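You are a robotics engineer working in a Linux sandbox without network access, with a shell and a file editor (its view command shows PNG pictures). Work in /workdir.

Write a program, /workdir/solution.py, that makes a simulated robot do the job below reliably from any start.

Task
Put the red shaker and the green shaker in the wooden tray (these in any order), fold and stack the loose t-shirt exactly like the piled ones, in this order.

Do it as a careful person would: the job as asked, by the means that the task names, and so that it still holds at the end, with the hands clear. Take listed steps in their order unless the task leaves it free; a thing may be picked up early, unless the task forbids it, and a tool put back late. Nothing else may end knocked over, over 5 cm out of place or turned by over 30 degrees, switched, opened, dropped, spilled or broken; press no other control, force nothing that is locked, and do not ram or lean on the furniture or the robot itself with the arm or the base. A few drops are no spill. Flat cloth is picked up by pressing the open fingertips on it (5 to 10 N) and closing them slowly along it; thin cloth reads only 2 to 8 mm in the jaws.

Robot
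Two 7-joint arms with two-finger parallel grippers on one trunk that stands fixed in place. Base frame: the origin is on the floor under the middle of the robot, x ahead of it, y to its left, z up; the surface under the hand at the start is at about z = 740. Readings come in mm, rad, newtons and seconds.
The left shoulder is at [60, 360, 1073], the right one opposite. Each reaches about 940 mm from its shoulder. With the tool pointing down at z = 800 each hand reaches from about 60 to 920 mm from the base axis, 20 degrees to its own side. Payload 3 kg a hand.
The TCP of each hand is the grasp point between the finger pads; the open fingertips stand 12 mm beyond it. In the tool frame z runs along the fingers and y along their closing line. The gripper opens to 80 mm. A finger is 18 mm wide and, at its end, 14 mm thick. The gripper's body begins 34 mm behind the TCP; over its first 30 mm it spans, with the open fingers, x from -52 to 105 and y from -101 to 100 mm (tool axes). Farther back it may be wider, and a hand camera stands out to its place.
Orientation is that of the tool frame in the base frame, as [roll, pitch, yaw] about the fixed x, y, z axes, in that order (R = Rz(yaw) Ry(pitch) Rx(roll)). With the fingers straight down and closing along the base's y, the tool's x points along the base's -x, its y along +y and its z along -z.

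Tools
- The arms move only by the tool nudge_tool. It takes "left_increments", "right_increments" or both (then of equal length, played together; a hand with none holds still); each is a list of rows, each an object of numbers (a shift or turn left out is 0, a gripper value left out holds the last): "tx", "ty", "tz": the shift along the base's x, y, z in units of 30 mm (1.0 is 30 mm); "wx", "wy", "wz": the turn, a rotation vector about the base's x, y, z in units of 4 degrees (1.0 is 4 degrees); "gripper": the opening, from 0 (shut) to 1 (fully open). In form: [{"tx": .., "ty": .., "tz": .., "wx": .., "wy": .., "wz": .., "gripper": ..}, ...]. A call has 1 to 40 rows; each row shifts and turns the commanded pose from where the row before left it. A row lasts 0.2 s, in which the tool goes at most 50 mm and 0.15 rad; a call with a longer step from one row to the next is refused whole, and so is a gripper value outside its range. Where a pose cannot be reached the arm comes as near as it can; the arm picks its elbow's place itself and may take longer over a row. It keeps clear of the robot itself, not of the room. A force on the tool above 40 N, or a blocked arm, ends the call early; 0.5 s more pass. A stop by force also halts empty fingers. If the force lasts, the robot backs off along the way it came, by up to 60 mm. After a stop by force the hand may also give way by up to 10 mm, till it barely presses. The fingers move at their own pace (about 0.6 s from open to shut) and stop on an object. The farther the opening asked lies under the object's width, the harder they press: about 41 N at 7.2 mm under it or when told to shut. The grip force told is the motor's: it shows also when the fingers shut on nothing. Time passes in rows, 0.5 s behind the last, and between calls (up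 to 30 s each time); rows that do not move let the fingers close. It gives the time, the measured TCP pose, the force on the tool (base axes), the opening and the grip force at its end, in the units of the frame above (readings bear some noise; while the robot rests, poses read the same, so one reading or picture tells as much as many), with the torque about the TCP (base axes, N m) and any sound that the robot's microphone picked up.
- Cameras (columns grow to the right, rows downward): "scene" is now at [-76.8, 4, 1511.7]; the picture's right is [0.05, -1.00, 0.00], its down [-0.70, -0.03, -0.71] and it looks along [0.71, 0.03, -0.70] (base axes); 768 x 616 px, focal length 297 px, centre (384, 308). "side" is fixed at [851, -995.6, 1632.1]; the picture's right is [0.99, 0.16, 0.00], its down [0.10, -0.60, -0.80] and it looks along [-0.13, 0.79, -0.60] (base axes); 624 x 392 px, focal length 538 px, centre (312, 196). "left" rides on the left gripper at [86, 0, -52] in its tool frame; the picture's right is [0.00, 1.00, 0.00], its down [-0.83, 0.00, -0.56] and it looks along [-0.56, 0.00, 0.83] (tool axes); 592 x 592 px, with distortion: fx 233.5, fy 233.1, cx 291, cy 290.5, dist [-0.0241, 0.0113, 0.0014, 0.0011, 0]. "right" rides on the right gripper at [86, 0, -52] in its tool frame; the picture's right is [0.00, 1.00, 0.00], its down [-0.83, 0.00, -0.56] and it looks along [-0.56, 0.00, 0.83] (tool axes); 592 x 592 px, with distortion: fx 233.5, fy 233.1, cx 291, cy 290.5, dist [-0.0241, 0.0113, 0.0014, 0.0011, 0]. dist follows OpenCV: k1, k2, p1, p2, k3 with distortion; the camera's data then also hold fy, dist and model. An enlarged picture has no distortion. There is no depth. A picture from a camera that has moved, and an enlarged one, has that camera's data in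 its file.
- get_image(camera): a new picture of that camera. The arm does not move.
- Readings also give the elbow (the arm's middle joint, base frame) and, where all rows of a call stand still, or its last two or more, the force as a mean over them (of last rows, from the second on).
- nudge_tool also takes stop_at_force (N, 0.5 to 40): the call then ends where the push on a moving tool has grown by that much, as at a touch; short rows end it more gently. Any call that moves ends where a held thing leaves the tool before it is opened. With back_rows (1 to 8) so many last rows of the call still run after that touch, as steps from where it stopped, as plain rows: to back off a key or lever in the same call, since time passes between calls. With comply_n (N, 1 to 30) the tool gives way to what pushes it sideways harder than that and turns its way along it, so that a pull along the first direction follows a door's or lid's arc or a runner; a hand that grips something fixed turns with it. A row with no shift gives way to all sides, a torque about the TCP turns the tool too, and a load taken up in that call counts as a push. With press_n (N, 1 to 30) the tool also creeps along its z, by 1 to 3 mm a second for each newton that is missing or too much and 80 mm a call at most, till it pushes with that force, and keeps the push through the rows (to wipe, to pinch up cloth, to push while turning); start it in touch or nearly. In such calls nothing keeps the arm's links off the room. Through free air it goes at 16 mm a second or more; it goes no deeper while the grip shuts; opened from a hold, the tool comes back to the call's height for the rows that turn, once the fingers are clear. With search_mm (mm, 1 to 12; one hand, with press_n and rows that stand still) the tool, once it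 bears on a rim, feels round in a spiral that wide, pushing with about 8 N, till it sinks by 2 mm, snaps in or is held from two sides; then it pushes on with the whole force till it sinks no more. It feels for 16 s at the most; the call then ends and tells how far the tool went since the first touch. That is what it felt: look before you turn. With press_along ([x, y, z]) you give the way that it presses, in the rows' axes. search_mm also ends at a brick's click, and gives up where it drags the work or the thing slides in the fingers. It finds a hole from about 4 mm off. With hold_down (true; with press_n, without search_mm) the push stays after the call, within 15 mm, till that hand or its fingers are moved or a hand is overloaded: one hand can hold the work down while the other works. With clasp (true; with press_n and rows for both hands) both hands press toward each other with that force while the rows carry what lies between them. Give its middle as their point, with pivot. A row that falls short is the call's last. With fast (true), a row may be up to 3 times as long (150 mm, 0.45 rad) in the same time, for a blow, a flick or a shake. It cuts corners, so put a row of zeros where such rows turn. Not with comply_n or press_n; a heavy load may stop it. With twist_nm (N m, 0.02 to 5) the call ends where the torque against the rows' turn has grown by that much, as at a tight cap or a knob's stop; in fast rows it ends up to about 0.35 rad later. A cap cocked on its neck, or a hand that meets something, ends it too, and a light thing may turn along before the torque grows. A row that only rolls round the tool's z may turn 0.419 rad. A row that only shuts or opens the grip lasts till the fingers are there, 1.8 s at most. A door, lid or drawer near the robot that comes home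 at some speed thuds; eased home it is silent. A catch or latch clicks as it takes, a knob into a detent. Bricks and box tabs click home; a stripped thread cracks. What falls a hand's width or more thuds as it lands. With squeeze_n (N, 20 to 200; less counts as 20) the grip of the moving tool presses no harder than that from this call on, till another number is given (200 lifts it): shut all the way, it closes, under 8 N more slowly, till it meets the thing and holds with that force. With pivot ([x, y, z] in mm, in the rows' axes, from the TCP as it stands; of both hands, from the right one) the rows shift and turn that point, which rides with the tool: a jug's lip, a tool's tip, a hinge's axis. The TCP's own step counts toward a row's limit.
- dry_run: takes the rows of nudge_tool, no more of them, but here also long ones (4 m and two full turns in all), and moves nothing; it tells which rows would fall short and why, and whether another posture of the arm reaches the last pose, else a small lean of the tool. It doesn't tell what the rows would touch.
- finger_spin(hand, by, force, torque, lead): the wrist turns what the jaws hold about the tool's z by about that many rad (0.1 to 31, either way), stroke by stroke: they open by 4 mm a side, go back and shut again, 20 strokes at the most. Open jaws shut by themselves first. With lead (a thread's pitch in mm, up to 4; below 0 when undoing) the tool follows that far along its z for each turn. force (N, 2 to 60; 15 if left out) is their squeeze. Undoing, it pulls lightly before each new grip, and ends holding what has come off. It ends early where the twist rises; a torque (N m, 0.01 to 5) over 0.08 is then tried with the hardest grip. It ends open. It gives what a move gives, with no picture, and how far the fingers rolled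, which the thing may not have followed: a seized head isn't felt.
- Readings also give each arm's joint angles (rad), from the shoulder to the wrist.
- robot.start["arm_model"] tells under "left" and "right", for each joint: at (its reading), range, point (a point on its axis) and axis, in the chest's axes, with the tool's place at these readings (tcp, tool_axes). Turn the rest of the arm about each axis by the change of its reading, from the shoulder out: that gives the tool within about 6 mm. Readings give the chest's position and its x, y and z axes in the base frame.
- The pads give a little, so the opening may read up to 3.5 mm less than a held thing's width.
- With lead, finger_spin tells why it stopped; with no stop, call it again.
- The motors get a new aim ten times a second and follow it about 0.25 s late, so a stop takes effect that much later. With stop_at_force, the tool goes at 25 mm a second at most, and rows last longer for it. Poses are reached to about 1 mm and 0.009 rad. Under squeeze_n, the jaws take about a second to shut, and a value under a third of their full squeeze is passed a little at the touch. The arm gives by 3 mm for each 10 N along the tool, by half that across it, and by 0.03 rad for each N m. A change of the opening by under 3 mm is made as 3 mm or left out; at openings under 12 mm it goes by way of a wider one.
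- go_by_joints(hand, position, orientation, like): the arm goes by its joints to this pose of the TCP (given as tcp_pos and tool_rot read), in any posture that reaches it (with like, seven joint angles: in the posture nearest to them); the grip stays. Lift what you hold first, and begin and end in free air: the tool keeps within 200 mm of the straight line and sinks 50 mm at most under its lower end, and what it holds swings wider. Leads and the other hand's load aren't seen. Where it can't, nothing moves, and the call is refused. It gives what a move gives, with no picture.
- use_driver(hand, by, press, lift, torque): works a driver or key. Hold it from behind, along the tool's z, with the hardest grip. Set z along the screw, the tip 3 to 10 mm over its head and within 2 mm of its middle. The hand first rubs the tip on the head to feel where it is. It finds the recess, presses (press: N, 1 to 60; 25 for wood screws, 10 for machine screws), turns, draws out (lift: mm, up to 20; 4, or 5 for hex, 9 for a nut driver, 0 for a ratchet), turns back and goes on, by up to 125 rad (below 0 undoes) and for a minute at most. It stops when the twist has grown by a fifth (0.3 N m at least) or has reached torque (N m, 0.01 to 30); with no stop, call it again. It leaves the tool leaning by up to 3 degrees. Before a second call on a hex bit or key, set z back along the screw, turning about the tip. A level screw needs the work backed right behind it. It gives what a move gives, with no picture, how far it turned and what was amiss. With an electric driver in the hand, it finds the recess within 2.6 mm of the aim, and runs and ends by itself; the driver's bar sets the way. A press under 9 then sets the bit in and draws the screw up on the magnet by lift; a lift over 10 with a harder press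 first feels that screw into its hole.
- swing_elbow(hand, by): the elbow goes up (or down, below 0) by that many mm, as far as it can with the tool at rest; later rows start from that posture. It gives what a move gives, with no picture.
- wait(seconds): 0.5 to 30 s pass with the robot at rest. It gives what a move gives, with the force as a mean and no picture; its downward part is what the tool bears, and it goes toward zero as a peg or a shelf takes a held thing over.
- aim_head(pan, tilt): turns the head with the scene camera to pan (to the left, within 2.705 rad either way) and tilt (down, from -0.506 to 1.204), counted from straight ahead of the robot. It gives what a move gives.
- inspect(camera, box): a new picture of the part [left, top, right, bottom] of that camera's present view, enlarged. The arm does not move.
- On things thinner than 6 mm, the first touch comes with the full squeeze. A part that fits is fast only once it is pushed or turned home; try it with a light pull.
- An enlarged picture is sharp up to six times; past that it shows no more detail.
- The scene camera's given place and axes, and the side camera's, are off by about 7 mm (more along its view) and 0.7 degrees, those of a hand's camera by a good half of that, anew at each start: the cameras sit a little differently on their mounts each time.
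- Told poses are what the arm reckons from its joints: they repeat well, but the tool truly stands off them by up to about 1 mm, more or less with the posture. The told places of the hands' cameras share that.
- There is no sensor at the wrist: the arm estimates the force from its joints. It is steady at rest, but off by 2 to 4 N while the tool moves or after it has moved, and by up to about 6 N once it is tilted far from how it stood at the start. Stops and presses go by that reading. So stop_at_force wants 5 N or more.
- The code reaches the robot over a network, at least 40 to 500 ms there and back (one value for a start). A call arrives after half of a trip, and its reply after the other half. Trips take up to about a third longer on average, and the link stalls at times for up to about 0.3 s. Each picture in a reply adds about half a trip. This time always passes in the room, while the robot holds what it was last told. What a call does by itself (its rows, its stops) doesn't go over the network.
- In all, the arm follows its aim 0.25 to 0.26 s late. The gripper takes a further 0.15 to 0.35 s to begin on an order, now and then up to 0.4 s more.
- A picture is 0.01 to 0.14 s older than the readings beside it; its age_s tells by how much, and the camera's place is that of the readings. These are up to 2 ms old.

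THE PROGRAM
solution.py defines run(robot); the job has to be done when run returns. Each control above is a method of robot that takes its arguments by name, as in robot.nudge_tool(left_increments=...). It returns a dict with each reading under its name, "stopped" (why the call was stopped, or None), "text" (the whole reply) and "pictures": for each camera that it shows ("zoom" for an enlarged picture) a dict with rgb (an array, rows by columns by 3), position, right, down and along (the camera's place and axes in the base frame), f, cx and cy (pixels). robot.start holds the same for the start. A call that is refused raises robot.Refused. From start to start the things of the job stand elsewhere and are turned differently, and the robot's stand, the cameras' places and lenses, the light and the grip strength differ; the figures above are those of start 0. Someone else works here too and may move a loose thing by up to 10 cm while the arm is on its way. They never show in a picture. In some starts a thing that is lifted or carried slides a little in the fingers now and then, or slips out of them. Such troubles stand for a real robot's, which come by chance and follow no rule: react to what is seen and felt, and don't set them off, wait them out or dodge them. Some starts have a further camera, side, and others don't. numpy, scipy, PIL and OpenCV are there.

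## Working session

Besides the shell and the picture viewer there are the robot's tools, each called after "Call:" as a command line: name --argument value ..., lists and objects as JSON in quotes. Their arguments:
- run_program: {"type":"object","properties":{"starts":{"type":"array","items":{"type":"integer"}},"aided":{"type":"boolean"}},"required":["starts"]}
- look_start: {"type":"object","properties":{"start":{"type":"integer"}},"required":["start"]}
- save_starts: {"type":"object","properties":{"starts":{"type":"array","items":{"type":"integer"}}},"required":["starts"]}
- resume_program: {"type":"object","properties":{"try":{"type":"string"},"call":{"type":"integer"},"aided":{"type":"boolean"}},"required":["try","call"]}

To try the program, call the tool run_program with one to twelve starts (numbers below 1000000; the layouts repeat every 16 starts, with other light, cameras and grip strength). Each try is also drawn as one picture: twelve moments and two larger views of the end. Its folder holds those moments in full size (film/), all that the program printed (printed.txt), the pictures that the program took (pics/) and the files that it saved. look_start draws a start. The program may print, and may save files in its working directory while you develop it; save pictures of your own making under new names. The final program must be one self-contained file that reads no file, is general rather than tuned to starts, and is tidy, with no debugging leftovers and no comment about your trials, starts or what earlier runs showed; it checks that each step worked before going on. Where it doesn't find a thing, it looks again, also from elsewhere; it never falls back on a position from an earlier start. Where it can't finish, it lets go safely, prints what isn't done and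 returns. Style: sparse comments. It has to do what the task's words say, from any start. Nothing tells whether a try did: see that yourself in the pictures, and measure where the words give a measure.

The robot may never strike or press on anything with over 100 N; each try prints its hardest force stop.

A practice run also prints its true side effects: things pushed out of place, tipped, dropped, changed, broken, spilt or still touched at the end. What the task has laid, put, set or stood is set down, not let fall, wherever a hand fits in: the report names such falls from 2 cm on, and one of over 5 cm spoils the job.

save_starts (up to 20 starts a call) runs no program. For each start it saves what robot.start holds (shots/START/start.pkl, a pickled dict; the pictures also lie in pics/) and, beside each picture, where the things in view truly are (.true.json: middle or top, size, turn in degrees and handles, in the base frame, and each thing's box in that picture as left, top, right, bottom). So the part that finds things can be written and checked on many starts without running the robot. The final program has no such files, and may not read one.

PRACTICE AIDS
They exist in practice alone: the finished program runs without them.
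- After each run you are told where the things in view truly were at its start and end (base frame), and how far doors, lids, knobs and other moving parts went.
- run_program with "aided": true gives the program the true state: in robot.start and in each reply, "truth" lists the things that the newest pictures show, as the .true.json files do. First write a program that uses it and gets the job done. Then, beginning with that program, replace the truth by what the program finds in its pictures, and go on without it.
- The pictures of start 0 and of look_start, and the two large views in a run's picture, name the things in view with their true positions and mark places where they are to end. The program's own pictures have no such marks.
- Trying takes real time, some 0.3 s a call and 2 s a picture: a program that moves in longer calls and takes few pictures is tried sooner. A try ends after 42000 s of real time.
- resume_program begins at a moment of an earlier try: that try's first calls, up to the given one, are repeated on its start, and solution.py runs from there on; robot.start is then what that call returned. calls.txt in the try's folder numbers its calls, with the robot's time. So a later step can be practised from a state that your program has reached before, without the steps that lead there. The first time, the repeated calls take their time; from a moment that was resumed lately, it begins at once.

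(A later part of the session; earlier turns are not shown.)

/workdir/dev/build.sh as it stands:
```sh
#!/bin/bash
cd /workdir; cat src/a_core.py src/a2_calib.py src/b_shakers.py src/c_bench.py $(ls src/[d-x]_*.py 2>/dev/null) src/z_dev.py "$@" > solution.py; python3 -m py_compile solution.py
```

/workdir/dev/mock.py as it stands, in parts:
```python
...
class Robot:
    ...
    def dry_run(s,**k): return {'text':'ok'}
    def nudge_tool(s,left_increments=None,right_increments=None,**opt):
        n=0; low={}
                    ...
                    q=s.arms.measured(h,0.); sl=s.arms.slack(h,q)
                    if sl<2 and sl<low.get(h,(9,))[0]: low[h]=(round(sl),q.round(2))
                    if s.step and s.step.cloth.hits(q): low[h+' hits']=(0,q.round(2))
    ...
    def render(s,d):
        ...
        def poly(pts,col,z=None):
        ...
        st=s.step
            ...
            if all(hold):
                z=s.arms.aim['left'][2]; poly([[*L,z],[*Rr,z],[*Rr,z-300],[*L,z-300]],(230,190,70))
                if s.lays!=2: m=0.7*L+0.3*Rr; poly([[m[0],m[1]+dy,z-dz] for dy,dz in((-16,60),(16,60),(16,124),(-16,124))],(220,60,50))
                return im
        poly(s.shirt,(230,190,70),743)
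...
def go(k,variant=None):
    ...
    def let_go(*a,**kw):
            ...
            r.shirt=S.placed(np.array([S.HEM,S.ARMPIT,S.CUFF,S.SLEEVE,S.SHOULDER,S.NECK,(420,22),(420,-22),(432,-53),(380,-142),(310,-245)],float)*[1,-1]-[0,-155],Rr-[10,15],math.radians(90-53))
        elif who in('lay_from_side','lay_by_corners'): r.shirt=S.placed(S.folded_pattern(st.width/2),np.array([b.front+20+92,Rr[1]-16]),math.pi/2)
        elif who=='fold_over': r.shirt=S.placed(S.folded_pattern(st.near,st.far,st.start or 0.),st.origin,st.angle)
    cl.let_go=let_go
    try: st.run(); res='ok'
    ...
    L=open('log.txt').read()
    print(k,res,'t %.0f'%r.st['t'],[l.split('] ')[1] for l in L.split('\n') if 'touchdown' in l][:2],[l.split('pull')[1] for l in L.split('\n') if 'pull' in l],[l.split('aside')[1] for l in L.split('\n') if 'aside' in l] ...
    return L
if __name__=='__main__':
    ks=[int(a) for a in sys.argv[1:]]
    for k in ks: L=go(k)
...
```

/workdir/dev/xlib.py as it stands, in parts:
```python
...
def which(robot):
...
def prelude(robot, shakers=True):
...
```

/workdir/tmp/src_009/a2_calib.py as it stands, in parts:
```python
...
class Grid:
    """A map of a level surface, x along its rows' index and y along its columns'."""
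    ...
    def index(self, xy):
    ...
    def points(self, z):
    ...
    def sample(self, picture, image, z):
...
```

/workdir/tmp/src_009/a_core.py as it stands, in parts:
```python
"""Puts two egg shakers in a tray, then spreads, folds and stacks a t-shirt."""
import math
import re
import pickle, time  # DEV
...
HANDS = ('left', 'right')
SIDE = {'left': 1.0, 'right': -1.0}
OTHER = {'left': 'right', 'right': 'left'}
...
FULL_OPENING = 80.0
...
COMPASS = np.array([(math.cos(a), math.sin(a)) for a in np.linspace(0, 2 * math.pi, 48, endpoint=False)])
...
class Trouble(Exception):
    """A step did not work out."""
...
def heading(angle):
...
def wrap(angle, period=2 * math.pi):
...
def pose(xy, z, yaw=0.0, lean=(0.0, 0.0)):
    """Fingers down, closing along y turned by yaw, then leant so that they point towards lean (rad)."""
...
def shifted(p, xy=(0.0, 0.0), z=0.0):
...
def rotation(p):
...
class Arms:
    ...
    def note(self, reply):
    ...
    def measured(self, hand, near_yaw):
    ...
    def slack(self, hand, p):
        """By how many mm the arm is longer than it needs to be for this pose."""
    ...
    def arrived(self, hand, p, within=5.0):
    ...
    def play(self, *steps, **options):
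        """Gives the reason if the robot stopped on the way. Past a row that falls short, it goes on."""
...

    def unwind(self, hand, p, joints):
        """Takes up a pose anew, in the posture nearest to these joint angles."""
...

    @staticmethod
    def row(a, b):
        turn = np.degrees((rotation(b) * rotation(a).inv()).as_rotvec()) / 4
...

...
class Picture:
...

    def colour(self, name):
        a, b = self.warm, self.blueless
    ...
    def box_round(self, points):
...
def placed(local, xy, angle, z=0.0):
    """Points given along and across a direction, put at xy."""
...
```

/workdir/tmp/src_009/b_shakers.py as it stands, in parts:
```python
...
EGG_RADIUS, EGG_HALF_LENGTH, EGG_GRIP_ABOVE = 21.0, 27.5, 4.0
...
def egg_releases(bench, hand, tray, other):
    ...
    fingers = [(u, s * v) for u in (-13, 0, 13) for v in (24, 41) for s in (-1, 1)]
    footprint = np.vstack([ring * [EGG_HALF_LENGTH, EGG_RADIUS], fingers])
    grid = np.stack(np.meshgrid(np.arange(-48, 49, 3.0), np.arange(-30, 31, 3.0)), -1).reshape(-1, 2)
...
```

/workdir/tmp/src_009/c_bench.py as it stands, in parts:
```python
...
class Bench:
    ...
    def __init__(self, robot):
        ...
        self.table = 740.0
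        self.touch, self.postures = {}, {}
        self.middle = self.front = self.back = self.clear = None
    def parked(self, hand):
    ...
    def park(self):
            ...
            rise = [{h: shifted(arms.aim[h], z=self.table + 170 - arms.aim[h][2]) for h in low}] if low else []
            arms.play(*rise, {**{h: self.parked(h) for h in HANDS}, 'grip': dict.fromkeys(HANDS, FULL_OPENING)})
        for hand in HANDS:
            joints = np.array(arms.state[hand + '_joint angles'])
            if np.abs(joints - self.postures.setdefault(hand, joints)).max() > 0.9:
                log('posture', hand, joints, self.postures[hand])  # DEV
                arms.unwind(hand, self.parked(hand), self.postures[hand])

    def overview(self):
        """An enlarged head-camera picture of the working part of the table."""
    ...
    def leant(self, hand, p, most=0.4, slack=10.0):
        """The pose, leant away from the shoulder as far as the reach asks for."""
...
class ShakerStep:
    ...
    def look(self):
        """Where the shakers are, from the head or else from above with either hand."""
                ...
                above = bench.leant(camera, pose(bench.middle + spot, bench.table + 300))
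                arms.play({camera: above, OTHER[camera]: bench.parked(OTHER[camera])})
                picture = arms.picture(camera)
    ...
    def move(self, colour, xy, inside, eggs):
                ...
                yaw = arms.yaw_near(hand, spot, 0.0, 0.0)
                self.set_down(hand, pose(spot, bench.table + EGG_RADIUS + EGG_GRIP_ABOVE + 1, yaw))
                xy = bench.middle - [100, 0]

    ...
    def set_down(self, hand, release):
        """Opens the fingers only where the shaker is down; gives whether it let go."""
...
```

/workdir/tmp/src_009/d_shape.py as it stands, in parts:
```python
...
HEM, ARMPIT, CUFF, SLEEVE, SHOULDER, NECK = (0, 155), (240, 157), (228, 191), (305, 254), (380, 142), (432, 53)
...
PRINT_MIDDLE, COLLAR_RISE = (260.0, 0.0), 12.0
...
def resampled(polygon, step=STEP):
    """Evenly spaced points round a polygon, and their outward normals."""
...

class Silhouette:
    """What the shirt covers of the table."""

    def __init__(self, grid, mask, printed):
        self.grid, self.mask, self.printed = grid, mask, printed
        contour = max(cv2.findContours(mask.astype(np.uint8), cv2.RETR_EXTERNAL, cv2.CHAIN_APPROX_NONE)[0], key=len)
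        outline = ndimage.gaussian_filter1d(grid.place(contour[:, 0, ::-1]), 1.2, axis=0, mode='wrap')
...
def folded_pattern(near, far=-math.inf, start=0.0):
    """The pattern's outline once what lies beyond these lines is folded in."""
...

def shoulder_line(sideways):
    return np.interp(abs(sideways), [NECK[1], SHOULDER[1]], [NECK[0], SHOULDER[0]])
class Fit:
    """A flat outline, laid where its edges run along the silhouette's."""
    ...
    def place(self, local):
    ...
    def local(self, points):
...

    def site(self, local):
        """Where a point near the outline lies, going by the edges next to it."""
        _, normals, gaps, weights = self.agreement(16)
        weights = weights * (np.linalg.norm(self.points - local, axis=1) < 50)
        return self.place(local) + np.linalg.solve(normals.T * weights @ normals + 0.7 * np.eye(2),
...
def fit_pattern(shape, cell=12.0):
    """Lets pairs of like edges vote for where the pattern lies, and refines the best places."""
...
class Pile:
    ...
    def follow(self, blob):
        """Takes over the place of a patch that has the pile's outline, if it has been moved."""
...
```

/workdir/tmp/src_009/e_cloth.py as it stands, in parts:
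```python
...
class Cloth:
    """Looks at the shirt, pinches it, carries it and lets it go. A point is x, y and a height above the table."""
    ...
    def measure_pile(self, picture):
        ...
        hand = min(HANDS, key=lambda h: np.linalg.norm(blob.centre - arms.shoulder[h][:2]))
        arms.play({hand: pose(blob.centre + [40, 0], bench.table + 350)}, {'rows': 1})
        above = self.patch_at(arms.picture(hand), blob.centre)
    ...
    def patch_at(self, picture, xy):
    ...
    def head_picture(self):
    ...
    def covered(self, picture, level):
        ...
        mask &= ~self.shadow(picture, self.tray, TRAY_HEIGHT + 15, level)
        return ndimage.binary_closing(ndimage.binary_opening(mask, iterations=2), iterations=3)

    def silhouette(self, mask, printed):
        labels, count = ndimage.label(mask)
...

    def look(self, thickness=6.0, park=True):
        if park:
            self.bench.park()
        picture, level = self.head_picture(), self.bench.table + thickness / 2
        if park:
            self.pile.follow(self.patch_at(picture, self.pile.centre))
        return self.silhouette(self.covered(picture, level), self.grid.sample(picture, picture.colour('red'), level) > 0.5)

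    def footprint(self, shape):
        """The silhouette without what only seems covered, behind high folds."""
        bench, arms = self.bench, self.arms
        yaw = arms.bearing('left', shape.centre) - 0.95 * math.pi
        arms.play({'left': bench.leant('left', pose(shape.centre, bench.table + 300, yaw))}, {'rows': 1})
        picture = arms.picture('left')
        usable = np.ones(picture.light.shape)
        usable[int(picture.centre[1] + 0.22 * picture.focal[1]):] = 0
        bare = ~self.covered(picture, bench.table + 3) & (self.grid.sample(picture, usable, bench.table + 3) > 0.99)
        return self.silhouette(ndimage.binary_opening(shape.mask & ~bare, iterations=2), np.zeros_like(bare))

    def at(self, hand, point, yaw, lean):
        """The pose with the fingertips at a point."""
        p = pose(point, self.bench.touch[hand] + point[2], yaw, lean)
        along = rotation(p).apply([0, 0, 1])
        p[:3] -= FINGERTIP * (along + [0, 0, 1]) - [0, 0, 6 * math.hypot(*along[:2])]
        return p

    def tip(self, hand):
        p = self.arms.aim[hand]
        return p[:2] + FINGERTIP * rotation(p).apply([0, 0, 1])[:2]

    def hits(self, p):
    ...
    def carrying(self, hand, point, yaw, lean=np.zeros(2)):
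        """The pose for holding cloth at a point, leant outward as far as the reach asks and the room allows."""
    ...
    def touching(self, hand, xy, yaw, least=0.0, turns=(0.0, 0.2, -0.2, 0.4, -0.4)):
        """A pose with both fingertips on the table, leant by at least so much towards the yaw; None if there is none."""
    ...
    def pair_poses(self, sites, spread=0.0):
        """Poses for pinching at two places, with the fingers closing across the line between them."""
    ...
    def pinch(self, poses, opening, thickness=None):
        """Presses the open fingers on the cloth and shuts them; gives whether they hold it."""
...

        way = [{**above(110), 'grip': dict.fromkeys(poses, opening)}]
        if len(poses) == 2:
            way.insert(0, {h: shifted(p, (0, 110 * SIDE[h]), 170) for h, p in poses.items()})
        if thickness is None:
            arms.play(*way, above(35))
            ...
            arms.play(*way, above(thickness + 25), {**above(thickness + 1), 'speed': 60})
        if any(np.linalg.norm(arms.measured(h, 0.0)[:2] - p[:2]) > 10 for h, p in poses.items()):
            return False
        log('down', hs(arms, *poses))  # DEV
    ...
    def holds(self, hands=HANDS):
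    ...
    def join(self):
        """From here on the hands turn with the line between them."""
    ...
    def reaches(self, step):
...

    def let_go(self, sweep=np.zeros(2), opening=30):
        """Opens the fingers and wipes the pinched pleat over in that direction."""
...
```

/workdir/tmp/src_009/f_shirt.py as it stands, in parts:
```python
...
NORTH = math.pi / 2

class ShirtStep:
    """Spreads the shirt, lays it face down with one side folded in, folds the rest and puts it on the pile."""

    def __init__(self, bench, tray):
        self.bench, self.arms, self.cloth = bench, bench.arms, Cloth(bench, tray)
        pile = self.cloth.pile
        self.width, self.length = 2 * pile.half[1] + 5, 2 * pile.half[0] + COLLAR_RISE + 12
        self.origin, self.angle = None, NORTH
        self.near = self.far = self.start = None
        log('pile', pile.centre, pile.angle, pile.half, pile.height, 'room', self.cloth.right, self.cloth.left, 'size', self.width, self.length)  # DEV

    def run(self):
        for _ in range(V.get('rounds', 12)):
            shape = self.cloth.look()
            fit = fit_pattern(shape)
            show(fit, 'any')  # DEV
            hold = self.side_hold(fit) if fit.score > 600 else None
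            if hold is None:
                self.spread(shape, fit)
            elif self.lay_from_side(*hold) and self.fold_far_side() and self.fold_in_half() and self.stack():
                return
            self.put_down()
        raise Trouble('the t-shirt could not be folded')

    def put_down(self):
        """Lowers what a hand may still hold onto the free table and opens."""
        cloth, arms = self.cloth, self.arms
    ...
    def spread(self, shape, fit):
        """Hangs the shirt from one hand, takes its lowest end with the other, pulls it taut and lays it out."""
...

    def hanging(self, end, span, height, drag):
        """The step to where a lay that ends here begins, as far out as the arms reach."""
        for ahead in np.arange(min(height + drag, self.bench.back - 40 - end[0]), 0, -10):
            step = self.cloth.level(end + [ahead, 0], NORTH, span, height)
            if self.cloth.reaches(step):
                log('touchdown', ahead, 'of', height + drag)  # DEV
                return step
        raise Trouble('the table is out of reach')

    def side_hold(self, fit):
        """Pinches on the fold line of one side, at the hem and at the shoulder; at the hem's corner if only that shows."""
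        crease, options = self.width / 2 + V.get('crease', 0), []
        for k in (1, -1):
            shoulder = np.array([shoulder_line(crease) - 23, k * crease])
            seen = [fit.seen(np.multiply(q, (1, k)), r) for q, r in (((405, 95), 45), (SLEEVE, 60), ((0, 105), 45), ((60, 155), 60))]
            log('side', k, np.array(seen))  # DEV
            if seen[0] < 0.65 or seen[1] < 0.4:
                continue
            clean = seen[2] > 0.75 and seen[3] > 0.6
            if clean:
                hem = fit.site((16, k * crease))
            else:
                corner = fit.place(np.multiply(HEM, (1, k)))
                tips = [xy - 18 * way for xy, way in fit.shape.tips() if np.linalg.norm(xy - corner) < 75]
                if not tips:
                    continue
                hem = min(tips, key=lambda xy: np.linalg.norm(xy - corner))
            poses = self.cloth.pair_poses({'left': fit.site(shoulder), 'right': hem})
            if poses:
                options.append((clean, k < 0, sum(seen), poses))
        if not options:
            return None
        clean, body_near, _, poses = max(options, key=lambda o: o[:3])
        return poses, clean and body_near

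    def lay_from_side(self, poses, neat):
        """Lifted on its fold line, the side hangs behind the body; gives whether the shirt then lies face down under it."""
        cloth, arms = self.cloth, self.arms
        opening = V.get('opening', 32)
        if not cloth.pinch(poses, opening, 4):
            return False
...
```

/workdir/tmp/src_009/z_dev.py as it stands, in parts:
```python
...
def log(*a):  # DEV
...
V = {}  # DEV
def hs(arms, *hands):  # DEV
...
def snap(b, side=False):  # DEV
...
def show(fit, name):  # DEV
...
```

```bash
cd /workdir && python3 - <<'EOF'
import re
def sub(path, old, new, count=1):
    s=open(path).read(); assert old in s, (path, old[:60]); open(path,'w').write(s.replace(old,new,count))
# arms
s=open('src/a_core.py').read()
a=s.index('    def unwind('); b=s.index('    @staticmethod\n    def row(')
s=s[:a]+'''    def posture(self, hand, p):
        """Roughly the joint angles for a pose with the elbow straight up."""
        bearing, reach = self.bearing(hand, p), np.linalg.norm(p[:2] - self.shoulder[hand][:2])
        return np.array([-SIDE[hand] * bearing, np.interp(reach, [360, 800], [-0.6, 0.8]), 0.0,
                         np.interp(reach, [360, 560, 800], [2.5, 2.1, 1.0]), 0.0, 1.1, SIDE[hand] * (p[3] - bearing)])

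    def travel(self, hand, p):
        """Goes to a pose in free air by the joints, which leaves them room for the moves that follow."""
        try:
            self.note(self.robot.go_by_joints(hand=hand, position=p[:3].tolist(), like=self.posture(hand, p).tolist(),
                                              orientation=rotation(p).as_euler('xyz').tolist()))
        except self.robot.Refused as e:
            log('travel refused', hand, p, e)  # DEV
            self.play({hand: p})
            return
        log('travel', hand, p, np.array(self.state[hand + '_joint angles']), self.state['stopped'] or '', self.measured(hand, p[3]) - p)  # DEV
        self.aim[hand] = p if self.arrived(hand, p, 3) else self.measured(hand, p[3])

'''+s[b:]
s=s.replace('''    def colour(self, name):''','''    def upright(self):
        """The same picture in a frame in which a plane that faces the robot is level: x up, z towards the robot."""
        turn, picture = np.array([[0, 0, -1], [0, 1, 0], [1, 0, 0]]), copy.copy(self)
        picture.origin, picture.axes = self.origin @ turn, self.axes @ turn
        return picture

    def colour(self, name):''')
s=s.replace('import math\n','import copy\nimport math\n',1)
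open('src/a_core.py','w').write(s)
# bench
sub('src/c_bench.py','''            arms.play(*rise, {**{h: self.parked(h) for h in HANDS}, 'grip': dict.fromkeys(HANDS, FULL_OPENING)})
        for hand in HANDS:
            joints = np.array(arms.state[hand + '_joint angles'])
            if np.abs(joints - self.postures.setdefault(hand, joints)).max() > 0.9:
                log('posture', hand, joints, self.postures[hand])  # DEV
                arms.unwind(hand, self.parked(hand), self.postures[hand])
''','''            arms.play(*rise, {h: self.parked(h) for h in HANDS})
        for hand in HANDS:
            if abs(arms.state[hand + '_joint angles'][2]) > 0.9:
                arms.travel(hand, self.parked(hand))
''')
sub('src/c_bench.py','self.touch, self.postures = {}, {}','self.touch = {}')
sub('src/c_bench.py','''                self.set_down(hand, pose(spot, bench.table + EGG_RADIUS + EGG_GRIP_ABOVE + 1, yaw))
''','''                if self.set_down(hand, pose(spot, bench.table + EGG_RADIUS + EGG_GRIP_ABOVE + 1, yaw)):
                    return
''')
sub('src/c_bench.py',"arms.play({camera: above, OTHER[camera]: bench.parked(OTHER[camera])})","arms.play({camera: above, OTHER[camera]: bench.parked(OTHER[camera]), 'grip': {camera: FULL_OPENING}})")
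sub('src/b_shakers.py',"footprint = np.vstack([ring * [EGG_HALF_LENGTH, EGG_RADIUS], fingers])","footprint = np.vstack([ring * [EGG_HALF_LENGTH, EGG_RADIUS], 9 * ring[::4], fingers])")
# cloth
sub('src/e_cloth.py',"arms.play({hand: pose(blob.centre + [40, 0], bench.table + 350)}, {'rows': 1})","arms.play({hand: pose(blob.centre + [40, 0], bench.table + 350), 'grip': {hand: FULL_OPENING}}, {'rows': 1})")
s=open('src/e_cloth.py').read()
a=s.index('    def silhouette('); b=s.index('    def at(')
s=s[:a]+'''    def look(self, thickness=6.0, park=True):
        if park:
            self.bench.park()
        picture, level = self.head_picture(), self.bench.table + thickness / 2
        if park:
            self.pile.follow(self.patch_at(picture, self.pile.centre))
        return Silhouette(self.grid, self.covered(picture, level), self.grid.sample(picture, picture.colour('red'), level) > 0.5)

    def look_hanging(self):
        """The silhouette in the upright plane through both hands."""
        (x, right), left, top = self.tip('right'), self.tip('left')[1], self.arms.aim['left'][2]
        grid = Grid((self.bench.table + 4, right - 70), (top + 30, left + 110), 2.0)
        corners = [[x, grid.xy[i, j, 1], grid.xy[i, j, 0]] for i in (0, -1) for j in (0, -1)]
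        picture = self.arms.picture('scene', self.bench.head_view.box_round(corners)).upright()
        yellow, red = (grid.sample(picture, picture.colour(c), -x) > 0.5 for c in ('yellow', 'red'))
        return Silhouette(grid, tidied(yellow | red), red)

    def footprint(self, shape):
        """The silhouette without what only seems covered, behind high folds."""
        bench, arms = self.bench, self.arms
        yaw = arms.bearing('left', shape.centre) - 0.95 * math.pi
        arms.travel('left', bench.leant('left', pose(shape.centre, bench.table + 300, yaw)))
        arms.play({'grip': {'left': FULL_OPENING}})
        picture = arms.picture('left')
        usable = np.ones(picture.light.shape)
        usable[int(picture.centre[1] + 0.22 * picture.focal[1]):] = 0
        bare = ~self.covered(picture, bench.table + 3) & (self.grid.sample(picture, usable, bench.table + 3) > 0.99)
        return Silhouette(self.grid, ndimage.binary_opening(shape.mask & ~bare, iterations=2), np.zeros_like(bare))

'''+s[b:]
s=s.replace("return ndimage.binary_closing(ndimage.binary_opening(mask, iterations=2), iterations=3)","return tidied(mask)")
s=s.replace('''        way = [{**above(110), 'grip': dict.fromkeys(poses, opening)}]
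        if len(poses) == 2:
            way.insert(0, {h: shifted(p, (0, 110 * SIDE[h]), 170) for h, p in poses.items()})
''','''        for h, p in poses.items():
            arms.travel(h, shifted(p, (0, 110 * SIDE[h] * (len(poses) - 1)), 160))
        way = [{**above(90), 'grip': dict.fromkeys(poses, opening)}]
''')
s=s.replace('''        if any(np.linalg.norm(arms.measured(h, 0.0)[:2] - p[:2]) > 10 for h, p in poses.items()):
''','''        if any(np.linalg.norm(arms.measured(h, 0.0)[:2] - p[:2]) > 7 for h, p in poses.items()):
''')
a=s.index('    def let_go(')
s=s[:a]+'''    def let_go(self, sweep=np.zeros(2), opening=30, hands=HANDS):
        """Opens the fingers and wipes the pinched pleat over in that direction."""
        arms = self.arms
        arms.play({'grip': dict.fromkeys(hands, opening)}, {'rows': 1},
                  {**{h: shifted(arms.aim[h], sweep, 2) for h in hands}, 'speed': 80},
                  {**{h: shifted(arms.aim[h], 1.3 * sweep, 70) for h in hands}, 'speed': 180}, squeeze_n=200)
'''
open('src/e_cloth.py','w').write(s)
sub('src/d_shape.py','''class Silhouette:
    """What the shirt covers of the table."""

    def __init__(self, grid, mask, printed):
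        self.grid, self.mask, self.printed = grid, mask, printed
''','''def tidied(mask):
    return ndimage.binary_closing(ndimage.binary_opening(mask, iterations=2), iterations=3)


class Silhouette:
    """The largest patch of a mask of cloth, and where the print shows in it."""

    def __init__(self, grid, mask, printed):
        labels, count = ndimage.label(mask)
        if not count or np.bincount(labels[mask]).max() * grid.cell ** 2 < 4000:
            raise Trouble('the loose t-shirt is not in sight')
        mask = ndimage.binary_fill_holes(labels == np.bincount(labels[mask]).argmax())
        printed = grid.xy[ndimage.binary_opening(printed & mask)]
        self.grid, self.mask, self.printed = grid, mask, printed if len(printed) > 30 else printed[:0]
''')
sub('src/d_shape.py','''def shoulder_line(''','''def one_side_folded(crease):
    return folded_pattern(crease) if crease > 0 else folded_pattern(math.inf, crease)


def shoulder_line(''')
sub('src/d_shape.py','''    def site(self, local):''','''    def site(self, local, radius=50):''')
sub('src/d_shape.py','''(np.linalg.norm(self.points - local, axis=1) < 50)''','''(np.linalg.norm(self.points - local, axis=1) < radius)''')

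s=open('src/f_shirt.py').read()
a=s.index('class ShirtStep'); b=s.index('    def put_down(')
s=s[:a]+'''class ShirtStep:
    """Spreads the shirt, lays it face up on both its sides, folds it in half and puts it on the pile."""

    def __init__(self, bench, tray):
        self.bench, self.arms, self.cloth = bench, bench.arms, Cloth(bench, tray)
        pile = self.cloth.pile
        self.width, self.length = 2 * pile.half[1] + 5, 2 * pile.half[0] + COLLAR_RISE + 12
        self.origin, self.angle, self.start = None, NORTH, 0.0
        log('pile', pile.centre, pile.angle, pile.half, pile.height, 'room', self.cloth.right, self.cloth.left, 'size', self.width, self.length)  # DEV

    def run(self):
        for _ in range(V.get('rounds', 12)):
            shape = self.cloth.look()
            fit = fit_pattern(shape)
            show(fit, 'any')  # DEV
            as_left = self.origin is not None and math.dist(fit.origin, self.origin) < 90 and abs(wrap(fit.angle - self.angle)) < 0.4
            hold = self.side_hold(fit) if fit.score > (480 if as_left else 600) else None
            self.origin = None
            if hold is None:
                self.spread(shape, fit)
            elif self.lay_from_side(*hold) and self.fold_in_half() and self.stack():
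                return
            self.put_down()
        raise Trouble('the t-shirt could not be folded')

'''+s[b:]
a=s.index('    def hanging(')
s=s[:a]+'''    def hanging(self, end, span, height, drag):
        """The step to where a lay that ends here begins, as far out as the arms reach."""
        for ahead in np.arange(min(height + drag, self.bench.back - 40 - end[0]), 0, -10):
            step = self.cloth.level(end + [ahead, 0], NORTH, span, height)
            if self.cloth.reaches(step):
                return step
        raise Trouble('the table is out of reach')

    def side_hold(self, fit):
        """Pinches on the fold line of one side, at the shoulder and at the hem; at the hem's corner if only that shows."""
        crease, options = self.width / 2 + V.get('crease', 0), []
        upper = 'left' if math.sin(fit.angle) > -0.2 else 'right'
        for k in (1, -1):
            seen = [fit.seen(np.multiply(q, (1, k)), r) for q, r in (((405, 95), 45), ((0, 105), 45), ((60, 155), 60))]
            log('side', k, np.array(seen))  # DEV
            clean = seen[1] > 0.75 and seen[2] > 0.6
            corner = fit.place(np.multiply(HEM, (1, k)))
            tips = [xy - 18 * way for xy, way in fit.shape.tips() if math.dist(xy, corner) < 100]
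            if seen[0] < 0.65 or not (clean or tips):
                continue
            hem = fit.site((V.get('hem', 15), k * crease), 80) if clean else min(tips, key=lambda xy: math.dist(xy, corner))
            poses = self.cloth.pair_poses({upper: fit.site((shoulder_line(crease) - V.get('inset', 18), k * crease)), OTHER[upper]: hem})
            if poses:
                options.append((clean, k == -SIDE[upper], sum(seen), poses))
        if not options:
            return None
        clean, _, _, poses = max(options, key=lambda o: o[:3])
        return poses, SIDE[upper], clean

    def lay_from_side(self, poses, collar, clean):
        """Lifts the shirt on a fold line, so that this side hangs behind the body. If it then hangs well with the
        print in front, lays it on its other side too and gives True; else lays it out for the next try."""
        cloth, arms, half = self.cloth, self.arms, self.width / 2
        opening = V.get('opening', 26)
        if not cloth.pinch(poses, opening, 4):
            return False
        cloth.join()
        tips = {h: cloth.tip(h) for h in HANDS}
        middle, span = (tips['left'] + tips['right']) / 2, math.dist(*tips.values())
        y = max(cloth.right + 80, min(-90.0, cloth.left - 500)) + 215 - 10 * collar
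        second = max(self.bench.front + 45, 470.0)
        flat = second - self.width - V.get('loop', 8)
        depth = half + SLEEVE[1] - opening / 2 + (0 if clean else 15)
        above = np.array([flat + depth + 25 + V.get('drag', 50), y])
        if arms.play(cloth.level(middle, cloth.line, span + 2, 50, speed=140),
                     cloth.level((middle + above) / 2, (cloth.line + NORTH) / 2, span + 2, 0.8 * depth),
                     cloth.level(above, NORTH, span + 2, depth + 25), {'rows': 1}):
            return False
        taut = span + V.get('tension', 10) if clean else max(span + 12, 385)
        arms.play(cloth.level(above, NORTH, taut, depth + 25, speed=12), {'rows': 2}, stop_at_force=7)
        log('stretched', span, '->', math.dist(cloth.tip('left'), cloth.tip('right')), hs(arms, *HANDS))  # DEV
        span = math.dist(cloth.tip('left'), cloth.tip('right')) - 1
        if not cloth.holds():
            return False
        shape = cloth.look_hanging()
        hem = y - collar * (span / 2 + 15)
        top = self.bench.table + depth + 25
        fit = Fit(shape, (top + opening / 2 - half, hem), collar * NORTH, one_side_folded(-collar * half))
        show(fit, 'hanging')  # DEV
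        log('hanging', 'clean', clean, 'print', len(shape.printed), shape.printed.mean(0) - [top, hem] if len(shape.printed) else '', 'holds', fit.local([[top, cloth.tip(h)[1]] for h in HANDS]).tolist(), 'beyond', fit.beyond.max())  # DEV
        self.angle = collar * NORTH
        if clean and len(shape.printed):
            low = V.get('low', 120)
            way = [(flat + 0.62 * low, low), (flat + self.width - 25, self.width - 35), (second + 5, self.width - V.get('apex', 22)),
                   (second + 0.55 * self.width, 0.45 * self.width + 5), (second + self.width - 5, V.get('rest', 12))]
            if arms.play(*[cloth.level(np.array([x, y]), NORTH, span, z, speed=V.get('speed', 150)) for x, z in way]):
                return False
            log('laid', hs(arms, *HANDS))  # DEV
            cloth.let_go(np.array([V.get('sweep', 22.0), 0.0]))
            self.origin = np.array([second + half, hem])
            return True
        end = np.array([self.bench.front + 20 + opening / 2, y])
        if not arms.play(self.hanging(end, span, depth + 25, 30), {'rows': 2}, cloth.level(end, NORTH, span, 9, speed=200)):
            cloth.let_go(np.array([-22.0, 0.0]))
            self.origin = np.array([end[0] - opening / 2 + half, hem])
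        return False

    def refit(self, start, thickness, name):
        """Finds the partly folded shirt near where it was left."""
        shape, outline = self.cloth.look(thickness), folded_pattern(self.width / 2, -self.width / 2, start)
        middle = placed(resampled(outline)[0], self.origin, self.angle).mean(0)
        origins = [self.origin + shift * (shape.points.mean(0) - middle) for shift in (0, 1)]
        fit = max((Fit(shape, origin, self.angle + turn, outline) for origin in origins for turn in (-0.1, 0, 0.1)),
                  key=lambda f: f.score)
        self.origin, self.angle = fit.origin, fit.angle
        show(fit, name)  # DEV
        log('widths', [(a, round(fit.edge(1, -1, a, a + 50)), round(fit.edge(1, 1, a, a + 50))) for a in range(int(start) + 10, 350, 55) if np.isfinite(fit.edge(1, -1, a, a + 50) + fit.edge(1, 1, a, a + 50))], 'print', fit.local(shape.printed.mean(0)) if len(shape.printed) else None, 'beyond', fit.beyond.max())  # DEV
        top_view(self, shape.centre)  # DEV
        return fit

    def fold_in_half(self):
        """Lifts the strip across its middle and lays it down with the collar's half on top."""
        cloth, arms = self.cloth, self.arms
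        fit = self.refit(0.0, 16, 'strip')
        self.start = NECK[0] - self.length - V.get('half', 10)
        edges = [fit.edge(1, k, self.start - 30, self.start + 30) - k * V.get('edge', 18) for k in (1, -1)]
        if not abs(edges[0] - edges[1] + 36 - self.width) < 50:
            return False
        sites = sorted((fit.place((self.start, e)) for e in edges), key=lambda xy: xy[0])
        poses = cloth.pair_poses(dict(zip(('right', 'left'), sites)), V.get('spread', 0.35))
        if not poses or not cloth.pinch(poses, V.get('opening2', 32), 7):
            return False
        cloth.join()
        tips = {h: cloth.tip(h) for h in HANDS}
        middle, span = (tips['left'] + tips['right']) / 2, math.dist(*tips.values()) + V.get('tension2', 4)
        line = cloth.line + 0.2
        way, high = heading(fit.angle + 0.2), self.length + 25
        centre = [self.bench.front + 150, min(max(60.0, cloth.right + 240), cloth.left - 200)]
        end = centre - self.length / 2 * way
        if arms.play(cloth.level(middle, cloth.line, span, 50, speed=120), cloth.level(middle, cloth.line, span, high, speed=150),
                     cloth.level(end + (high + V.get('drag2', 15)) * way, line, span, high, speed=180), {'rows': 2}) or not cloth.holds():
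            return False
        snap(self.bench, True)  # DEV
        if arms.play(cloth.level(end, line, span, V.get('rest2', 16), speed=130)):
            return False
        log('halved', hs(arms, *HANDS))  # DEV
        cloth.let_go(-V.get('sweep', 22.0) * way)
        self.origin, self.angle = end - (self.start + 15) * way, fit.angle + 0.2
        return True

    def stack(self):
        cloth, arms, pile = self.cloth, self.arms, self.cloth.pile
        fit = self.refit(self.start + 8, 26, 'packet')
        edge = fit.edge(0, -1, -40, 40)
        across = np.mean([fit.edge(1, k, self.start + 30, self.start + 120) for k in (1, -1)])
        log('fold edge', edge, across)  # DEV
        if np.isnan(edge + across):
            return False
        p = cloth.touching('right', fit.place((edge + V.get('bite', 12), across)), wrap(fit.angle) + NORTH, turns=(0.0,))
        if p is None or not cloth.pinch({'right': p}, V.get('opening3', 40), 10):
            return False
        self.carry_to_pile(NECK[0] - edge)
        return True

    def carry_to_pile(self, length):
        cloth, arms, pile = self.cloth, self.arms, self.cloth.pile
        way, yaw, here = heading(pile.angle), pile.angle + NORTH, cloth.tip('right')
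        end = pile.centre + (COLLAR_RISE / 2 - length / 2 + V.get('final', 12)) * way
        high = pile.height + length + 15
        begin = end + (length + 10 + V.get('drag3', 0)) * way
        p, back = arms.aim['right'], heading(arms.aim['right'][3] - NORTH)
        if arms.play({'right': cloth.carrying('right', [*(here + 40 * back), 60], p[3]), 'speed': 120},
                     {'right': cloth.carrying('right', [*(here + 150 * back), high], p[3]), 'speed': 160},
                     {'right': cloth.carrying('right', [*begin, high], yaw), 'speed': 150}, {'rows': 3}) or not cloth.holds(['right']):
            return False
        log('over pile', hs(arms, 'right')); snap(self.bench, True)  # DEV
        arms.play({'right': cloth.carrying('right', [*end, pile.height + V.get('rest3', 14)], yaw), 'speed': 120})
        log('on pile', end, hs(arms, 'right'))  # DEV
        cloth.let_go(-V.get('sweep', 22.0) * way, 34, ['right'])
        return True
'''
open('src/f_shirt.py','w').write(s)
open('src/z_dev.py','a').write('''def top_view(step, xy, hand=None):  # DEV
    b = step.bench; a = b.arms  # DEV
    hand = hand or min(HANDS, key=lambda h: np.linalg.norm(xy - a.shoulder[h][:2]))  # DEV
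    w = a.bearing(hand, xy)  # DEV
    a.travel(hand, b.leant(hand, pose(xy - 70 * heading(w), b.table + 260, w, 0.5 * heading(w)) if 0 else pose(xy + 0 * heading(w), b.table + 290, w))); a.play({'grip': {hand: 80}})  # DEV
    a.picture(hand); a.travel(hand, b.parked(hand))  # DEV
''')
EOF
cat > dev/e9.py <<'EOF'
import traceback
VARIANTS = {0: {}, 3: dict(low=80, drag=70), 4: dict(opening=20, opening2=26, opening3=30, bite=9), 5: dict(low=150, drag=30, bite=18, opening3=44),
            6: dict(tension=14, apex=35, drag2=40, drag3=25), 15: dict(speed=100, opening=32, opening2=40, edge=26)}
def finale(step):
    b = step.bench
    b.park(); b.overview(); c = step.cloth.pile.centre
    top_view(step, c, 'right')
    b.arms.picture('scene', b.head_view.box_round([[*(c + 170 * d), b.table + 30] for d in COMPASS]))
    if 'side' in b.arms.robot.start['pictures']:
        p = b.arms.picture('side'); b.arms.picture('side', p.box_round([[*(c + 170 * d), b.table + 30] for d in COMPASS]))
    log([t for t in b.arms.state.get('truth') or [] if 'shirt' in t['name']])
def run(robot):
    step = None
    try:
        b, tray = prelude(robot)
        V.update(rounds=6); V.update(VARIANTS.get(which(robot), {}))
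        log('variant', V)
        step = ShirtStep(b, tray)
        step.run()
        log('done')
    except Exception as e:
        log(traceback.format_exc()); print(repr(e))
    if step: finale(step)
EOF
python3 - <<'EOF'
s=open('/workdir/dev/mock.py').read()
s=s.replace('''    def nudge_tool(''','''    def go_by_joints(s,hand,position,orientation,like):
        assert len(like)==7; s.st[hand+'_tcp_pos']=position; s.st[hand+'_tool_rot']=orientation; s.st['t']+=3; s.st[hand+'_joint angles']=like
        q=s.arms.measured(hand,0.)
        if s.arms.slack(hand,q)<2: s.worst.append(('travel',hand,q.round(2)))
        return {**s.st,'stopped':None,'text':''}
    def nudge_tool(''')
s=s.replace("if sl<2 and","if np.linalg.norm(q[:2]-s.arms.shoulder[h][:2])<290: low[h+' near']=(0,q.round())\n                    if sl<2 and")
a=s.index("                z=s.arms.aim['left'][2]; poly("); b=s.index("                return im")
s=s[:a]+'''                z=s.arms.aim['left'][2]-12; P=S.placed(S.one_side_folded(-92),np.array([z-80,Rr[1]-15]),math.pi/2); poly([[Rr[0],q[1],q[0]] for q in P],(230,190,70))
                if s.lays!=2: poly([[Rr[0],Rr[1]+245+dy,z-dz] for dy,dz in((-16,50),(16,50),(16,114),(-16,114))],(220,60,50))
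'''+s[b:]
a=s.index("        elif who in("); b=s.index("    cl.let_go=let_go")
s=s[:a]+'''        elif who=='lay_from_side' and a[0][0]<0: r.shirt=S.placed(S.folded_pattern(st.width/2),np.array([b.front+20+92,Rr[1]-16]),math.pi/2)
        elif who=='lay_from_side': r.shirt=S.placed(S.folded_pattern(92,-92),np.array([Rr[0]-87,Rr[1]-16]),math.pi/2)
        elif who=='fold_in_half': r.shirt=S.placed(S.folded_pattern(92,-92,208)-[220,0],(L+Rr)/2,math.pi/2+0.2)
'''+s[b:]
s=s.replace("[l.split('] ')[1] for l in L.split('\\n') if 'touchdown' in l][:2],[l.split('pull')[1] for l in L.split('\\n') if 'pull' in l],[l.split('aside')[1] for l in L.split('\\n') if 'aside' in l],r.worst[:4]","r.lays,[w for w in r.worst if 'left hits' not in w][:4]")
open('/workdir/dev/mock.py','w').write(s)
EOF
dev/build.sh dev/xlib.py dev/e9.py && python3 dev/mock.py 0 2>&1 | sed 's/array//g; s/np.float64//g' | cut -c1-200
```

```text
0 ok t 187 6 []
[6.3|0] pile [ 598.56 -229.98] -0.07196801910136008 [101.43  94.02] 34.0 room -129.90254251725182 518.0 size 193.038147791431 226.85402012078174
[9.3|0] fit any score 334 origin [423.27  77.52] angle 38 matched 0.20 area 33
[12.3|0] travel left [ 731.12  178.78 1040.     -3.25    0.      0.  ] [ 0.26  0.47  0.    1.48  0.    1.1  -2.98]  [ 0.  0.  0.  0. -0. -0.]
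[13.5|0] tips [([815.19,  78.63]), ([732.59,  61.76]), ([651.24, 117.76]), ([624.6 , 214.34]), ([701.3 , 309.26]), ([810.82, 223.57]), 
[16.5|0] travel left [797.34  91.49 912.2   -3.49  -0.     0.  ] [ 0.35  0.75  0.    1.07  0.    1.1  -3.14]  [ 0.  0.  0.  0.  0. -0.]
[18.9|0] down l[797.  91. 748.] o50.0 f0 F[0. 0. 0.]
[20.8|0] shut l[797.  91. 748.] o3.0 f0 F[0. 0. 0.] dz [(-4.0)]
[28.2|1] ends [([635.57,  31.  ]), ([575.86,  96.61])]
[31.2|1] travel right [635.57  31.   912.2    1.57   0.     0.  ] [ 0.6   0.47  0.    1.48  0.    1.1  -0.97]  [ 0.  0.  0.  0. -0. -0.]
[33.1|1] down r[636.  31. 758.] o46.0 f0 F[0. 0. 0.]
[35.0|1] shut r[636.  31. 758.] o3.0 f0 F[0. 0. 0.] dz [(6.0)]
[38.6|1] taut 489.59999999999997 357.3426510157365 [620.  388.  152.1] l[ 600.  449. 1142.] o3.0 f0 F[0. 0. 0.] r[ 600.  -61. 1142.] o3.0 f0 F[0. 0. 0.]
[43.5|1]   !! {'left hits': (0, ([510.  , 438.85, 770.2 ,  -1.57,   0.  ,  -0.  ]))}
[49.2|1] fit any score 1021 origin [407.53  58.31] angle 37 matched 0.62 area 105
[49.2|1] side 1 [1. 0. 0.]
[49.2|1] side -1 [1.   0.18 1.  ]
[52.2|1] travel left [775.96 323.86 912.2   -2.37  -0.    -0.  ] [ 0.05  0.54  0.    1.38  0.    1.1  -2.32]  [0. 0. 0. 0. 0. 0.]
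[55.2|1] travel right [ 512.24 -154.84  912.2     0.78    0.      0.  ] [ 0.43 -0.16  0.    2.23  0.    1.1  -0.35]  [0. 0. 0. 0. 0. 0.]
[57.3|1] down l[776. 214. 757.] o26.0 f0 F[0. 0. 0.] r[512. -45. 757.] o26.0 f0 F[0. 0. 0.]
[59.2|1] shut l[776. 214. 757.] o3.0 f0 F[0. 0. 0.] r[512. -45. 757.] o3.0 f0 F[0. 0. 0.] dz [(5.0), (5.0)]
[64.2|1] stretched 369.4236717413387 -> 385.0 l[ 721.  348. 1130.] o3.0 f0 F[0. 0. 0.] r[ 721.  -37. 1130.] o3.0 f0 F[0. 0. 0.]
[64.5|1] fit hanging score 1580 origin [1035.02  -52.3 ] angle 90 matched 1.00 area 111
[64.5|1] hanging clean False print 500 [-82.03 259.37] holds [[399.8903006371349, -82.53909314906683], [14.890302376540179, -82.50249612622179]] beyond 3.1464136867851766
[75.3|2] fit any score 1042 origin [562.77 -52.72] angle 90 matched 0.63 area 113
[75.3|2] side 1 [0.6  0.49 0.  ]
[75.3|2] side -1 [1. 1. 1.]
[78.3|2] travel left [660.26 446.   912.2   -1.57  -0.    -0.  ] [-0.14  0.18  0.    1.89  0.    1.1  -1.72]  [ 0.  0.  0.  0.  0. -0.]
[81.3|2] travel right [ 659.04 -148.46  912.2     1.57    0.      0.  ] [ 0.34  0.28  0.    1.75  0.    1.1  -1.23]  [0. 0. 0. 0. 0. 0.]
[83.4|2] down l[660. 336. 757.] o26.0 f0 F[0. 0. 0.] r[659. -38. 757.] o26.0 f0 F[0. 0. 0.]
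[85.3|2] shut l[660. 336. 757.] o3.0 f0 F[0. 0. 0.] r[659. -38. 757.] o3.0 f0 F[0. 0. 0.] dz [(5.0), (5.0)]
[89.5|2] stretched 374.462131507546 -> 384.462131507546 l[ 706.  347. 1115.] o3.0 f0 F[0. 0. 0.] r[ 706.  -37. 1115.] o3.0 f0 F[0. 0. 0.]
[89.8|2] fit hanging score 1433 origin [1020.67  -51.97] angle 90 matched 1.00 area 111
[89.8|2] hanging clean True print 0  holds [[399.13917158092784, -82.60944161212024], [14.677728773882821, -81.88173421841637]] beyond 3.9078870277086057
[100.6|3] fit any score 1043 origin [562.73 -52.42] angle 90 matched 0.63 area 113
[100.6|3] side 1 [0.61 0.51 0.  ]
[100.6|3] side -1 [1. 1. 1.]
[103.6|3] travel left [660.35 446.13 912.2   -1.57  -0.    -0.  ] [-0.14  0.18  0.    1.89  0.    1.1  -1.72]  [ 0.  0.  0.  0.  0. -0.]
[106.6|3] travel right [ 659.07 -148.09  912.2     1.57    0.      0.  ] [ 0.34  0.28  0.    1.75  0.    1.1  -1.23]  [ 0.  0.  0.  0. -0. -0.]
[108.7|3] down l[660. 336. 757.] o26.0 f0 F[0. 0. 0.] r[659. -38. 757.] o26.0 f0 F[0. 0. 0.]
[110.6|3] shut l[660. 336. 757.] o3.0 f0 F[0. 0. 0.] r[659. -38. 757.] o3.0 f0 F[0. 0. 0.] dz [(5.0), (5.0)]
[114.8|3] stretched 374.2226250140961 -> 384.2226250140961 l[ 706.  347. 1115.] o3.0 f0 F[0. 0. 0.] r[ 706.  -37. 1115.] o3.0 f0 F[0. 0. 0.]
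[115.1|3] fit hanging score 1582 origin [1020.71  -51.88] angle 90 matched 1.00 area 111
[115.1|3] hanging clean True print 501 [-81.95 259.61] holds [[398.9310303616575, -82.56106499389693], [14.709079612157614, -81.84124906495829]] beyond 3.482673742760881
[121.6|3] laid l[683. 347. 764.] o3.0 f0 F[0. 0. 0.] r[683. -37. 764.] o3.0 f0 F[0. 0. 0.]
[127.9|3] fit strip score 1212 origin [591.28 -53.45] angle 90 matched 0.99 area 77
[130.9|3] travel left [ 591.61  157.54 1030.     -0.36    0.      0.  ] [0.36 0.07 0.   2.06 0.   1.1  0.  ]  [0. 0. 0. 0. 0. 0.]
[135.1|3] travel left [ 330.  600. 1120.    0.    0.    0.] [-0.73 -0.6   0.    2.5   0.    1.1  -0.73]  [0. 0. 0. 0. 0. 0.]
[138.1|3] travel left [669.15 251.67 913.53  -3.14  -0.35   0.  ] [ 0.18  0.22  0.    1.83  0.    1.1  -2.97]  [ 0.  0.  0.  0. -0. -0.]
[141.1|3] travel right [513.18  31.72 913.53  -0.     0.35  -0.  ] [0.71 0.16 0.   1.92 0.   1.1  0.71]  [0. 0. 0. 0. 0. 0.]
[143.2|3] down l[669. 142. 762.] o32.0 f0 F[0. 0. 0.] r[513. 142. 762.] o32.0 f0 F[0. 0. 0.]
[145.1|3] shut l[669. 142. 762.] o3.0 f0 F[0. 0. 0.] r[513. 142. 762.] o3.0 f0 F[0. 0. 0.] dz [(8.0), (8.0)]
[152.9|4] halved l[701.  15. 770.] o3.0 f0 F[0. 0. 0.] r[544. -17. 770.] o3.0 f0 F[0. 0. 0.]
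[160.4|4] fit packet score 803 origin [ 657.52 -215.21] angle 102 matched 0.99 area 39
[163.4|4] travel left [ 595.17   91.46 1030.     -0.46    0.      0.  ] [0.46 0.16 0.   1.92 0.   1.1  0.  ]  [ 0.  0.  0.  0.  0. -0.]
[167.6|4] travel left [ 330.  600. 1120.    0.    0.    0.] [-0.73 -0.6   0.    2.5   0.    1.1  -0.73]  [0. 0. 0. 0. 0. 0.]
[167.6|4] fold edge 206.09122513398194 -0.4618302921804087
[170.6|4] travel right [614.3   -1.44 912.2    3.34  -0.    -0.  ] [ 0.57  0.36  0.    1.64  0.    1.1  -2.77]  [0. 0. 0. 0. 0. 0.]
[172.5|4] down r[614.  -1. 763.] o40.0 f0 F[0. 0. 0.]
[174.4|4] shut r[614.  -1. 763.] o3.0 f0 F[0. 0. 0.] dz [(11.0)]
[180.7|4] over pile r[ 739. -240. 1027.] o3.0 f0 F[0. 0. 0.]
[184.8|4] on pile [ 503.86 -223.15] r[ 504. -223.  800.] o3.0 f0 F[0. 0. 0.]
```

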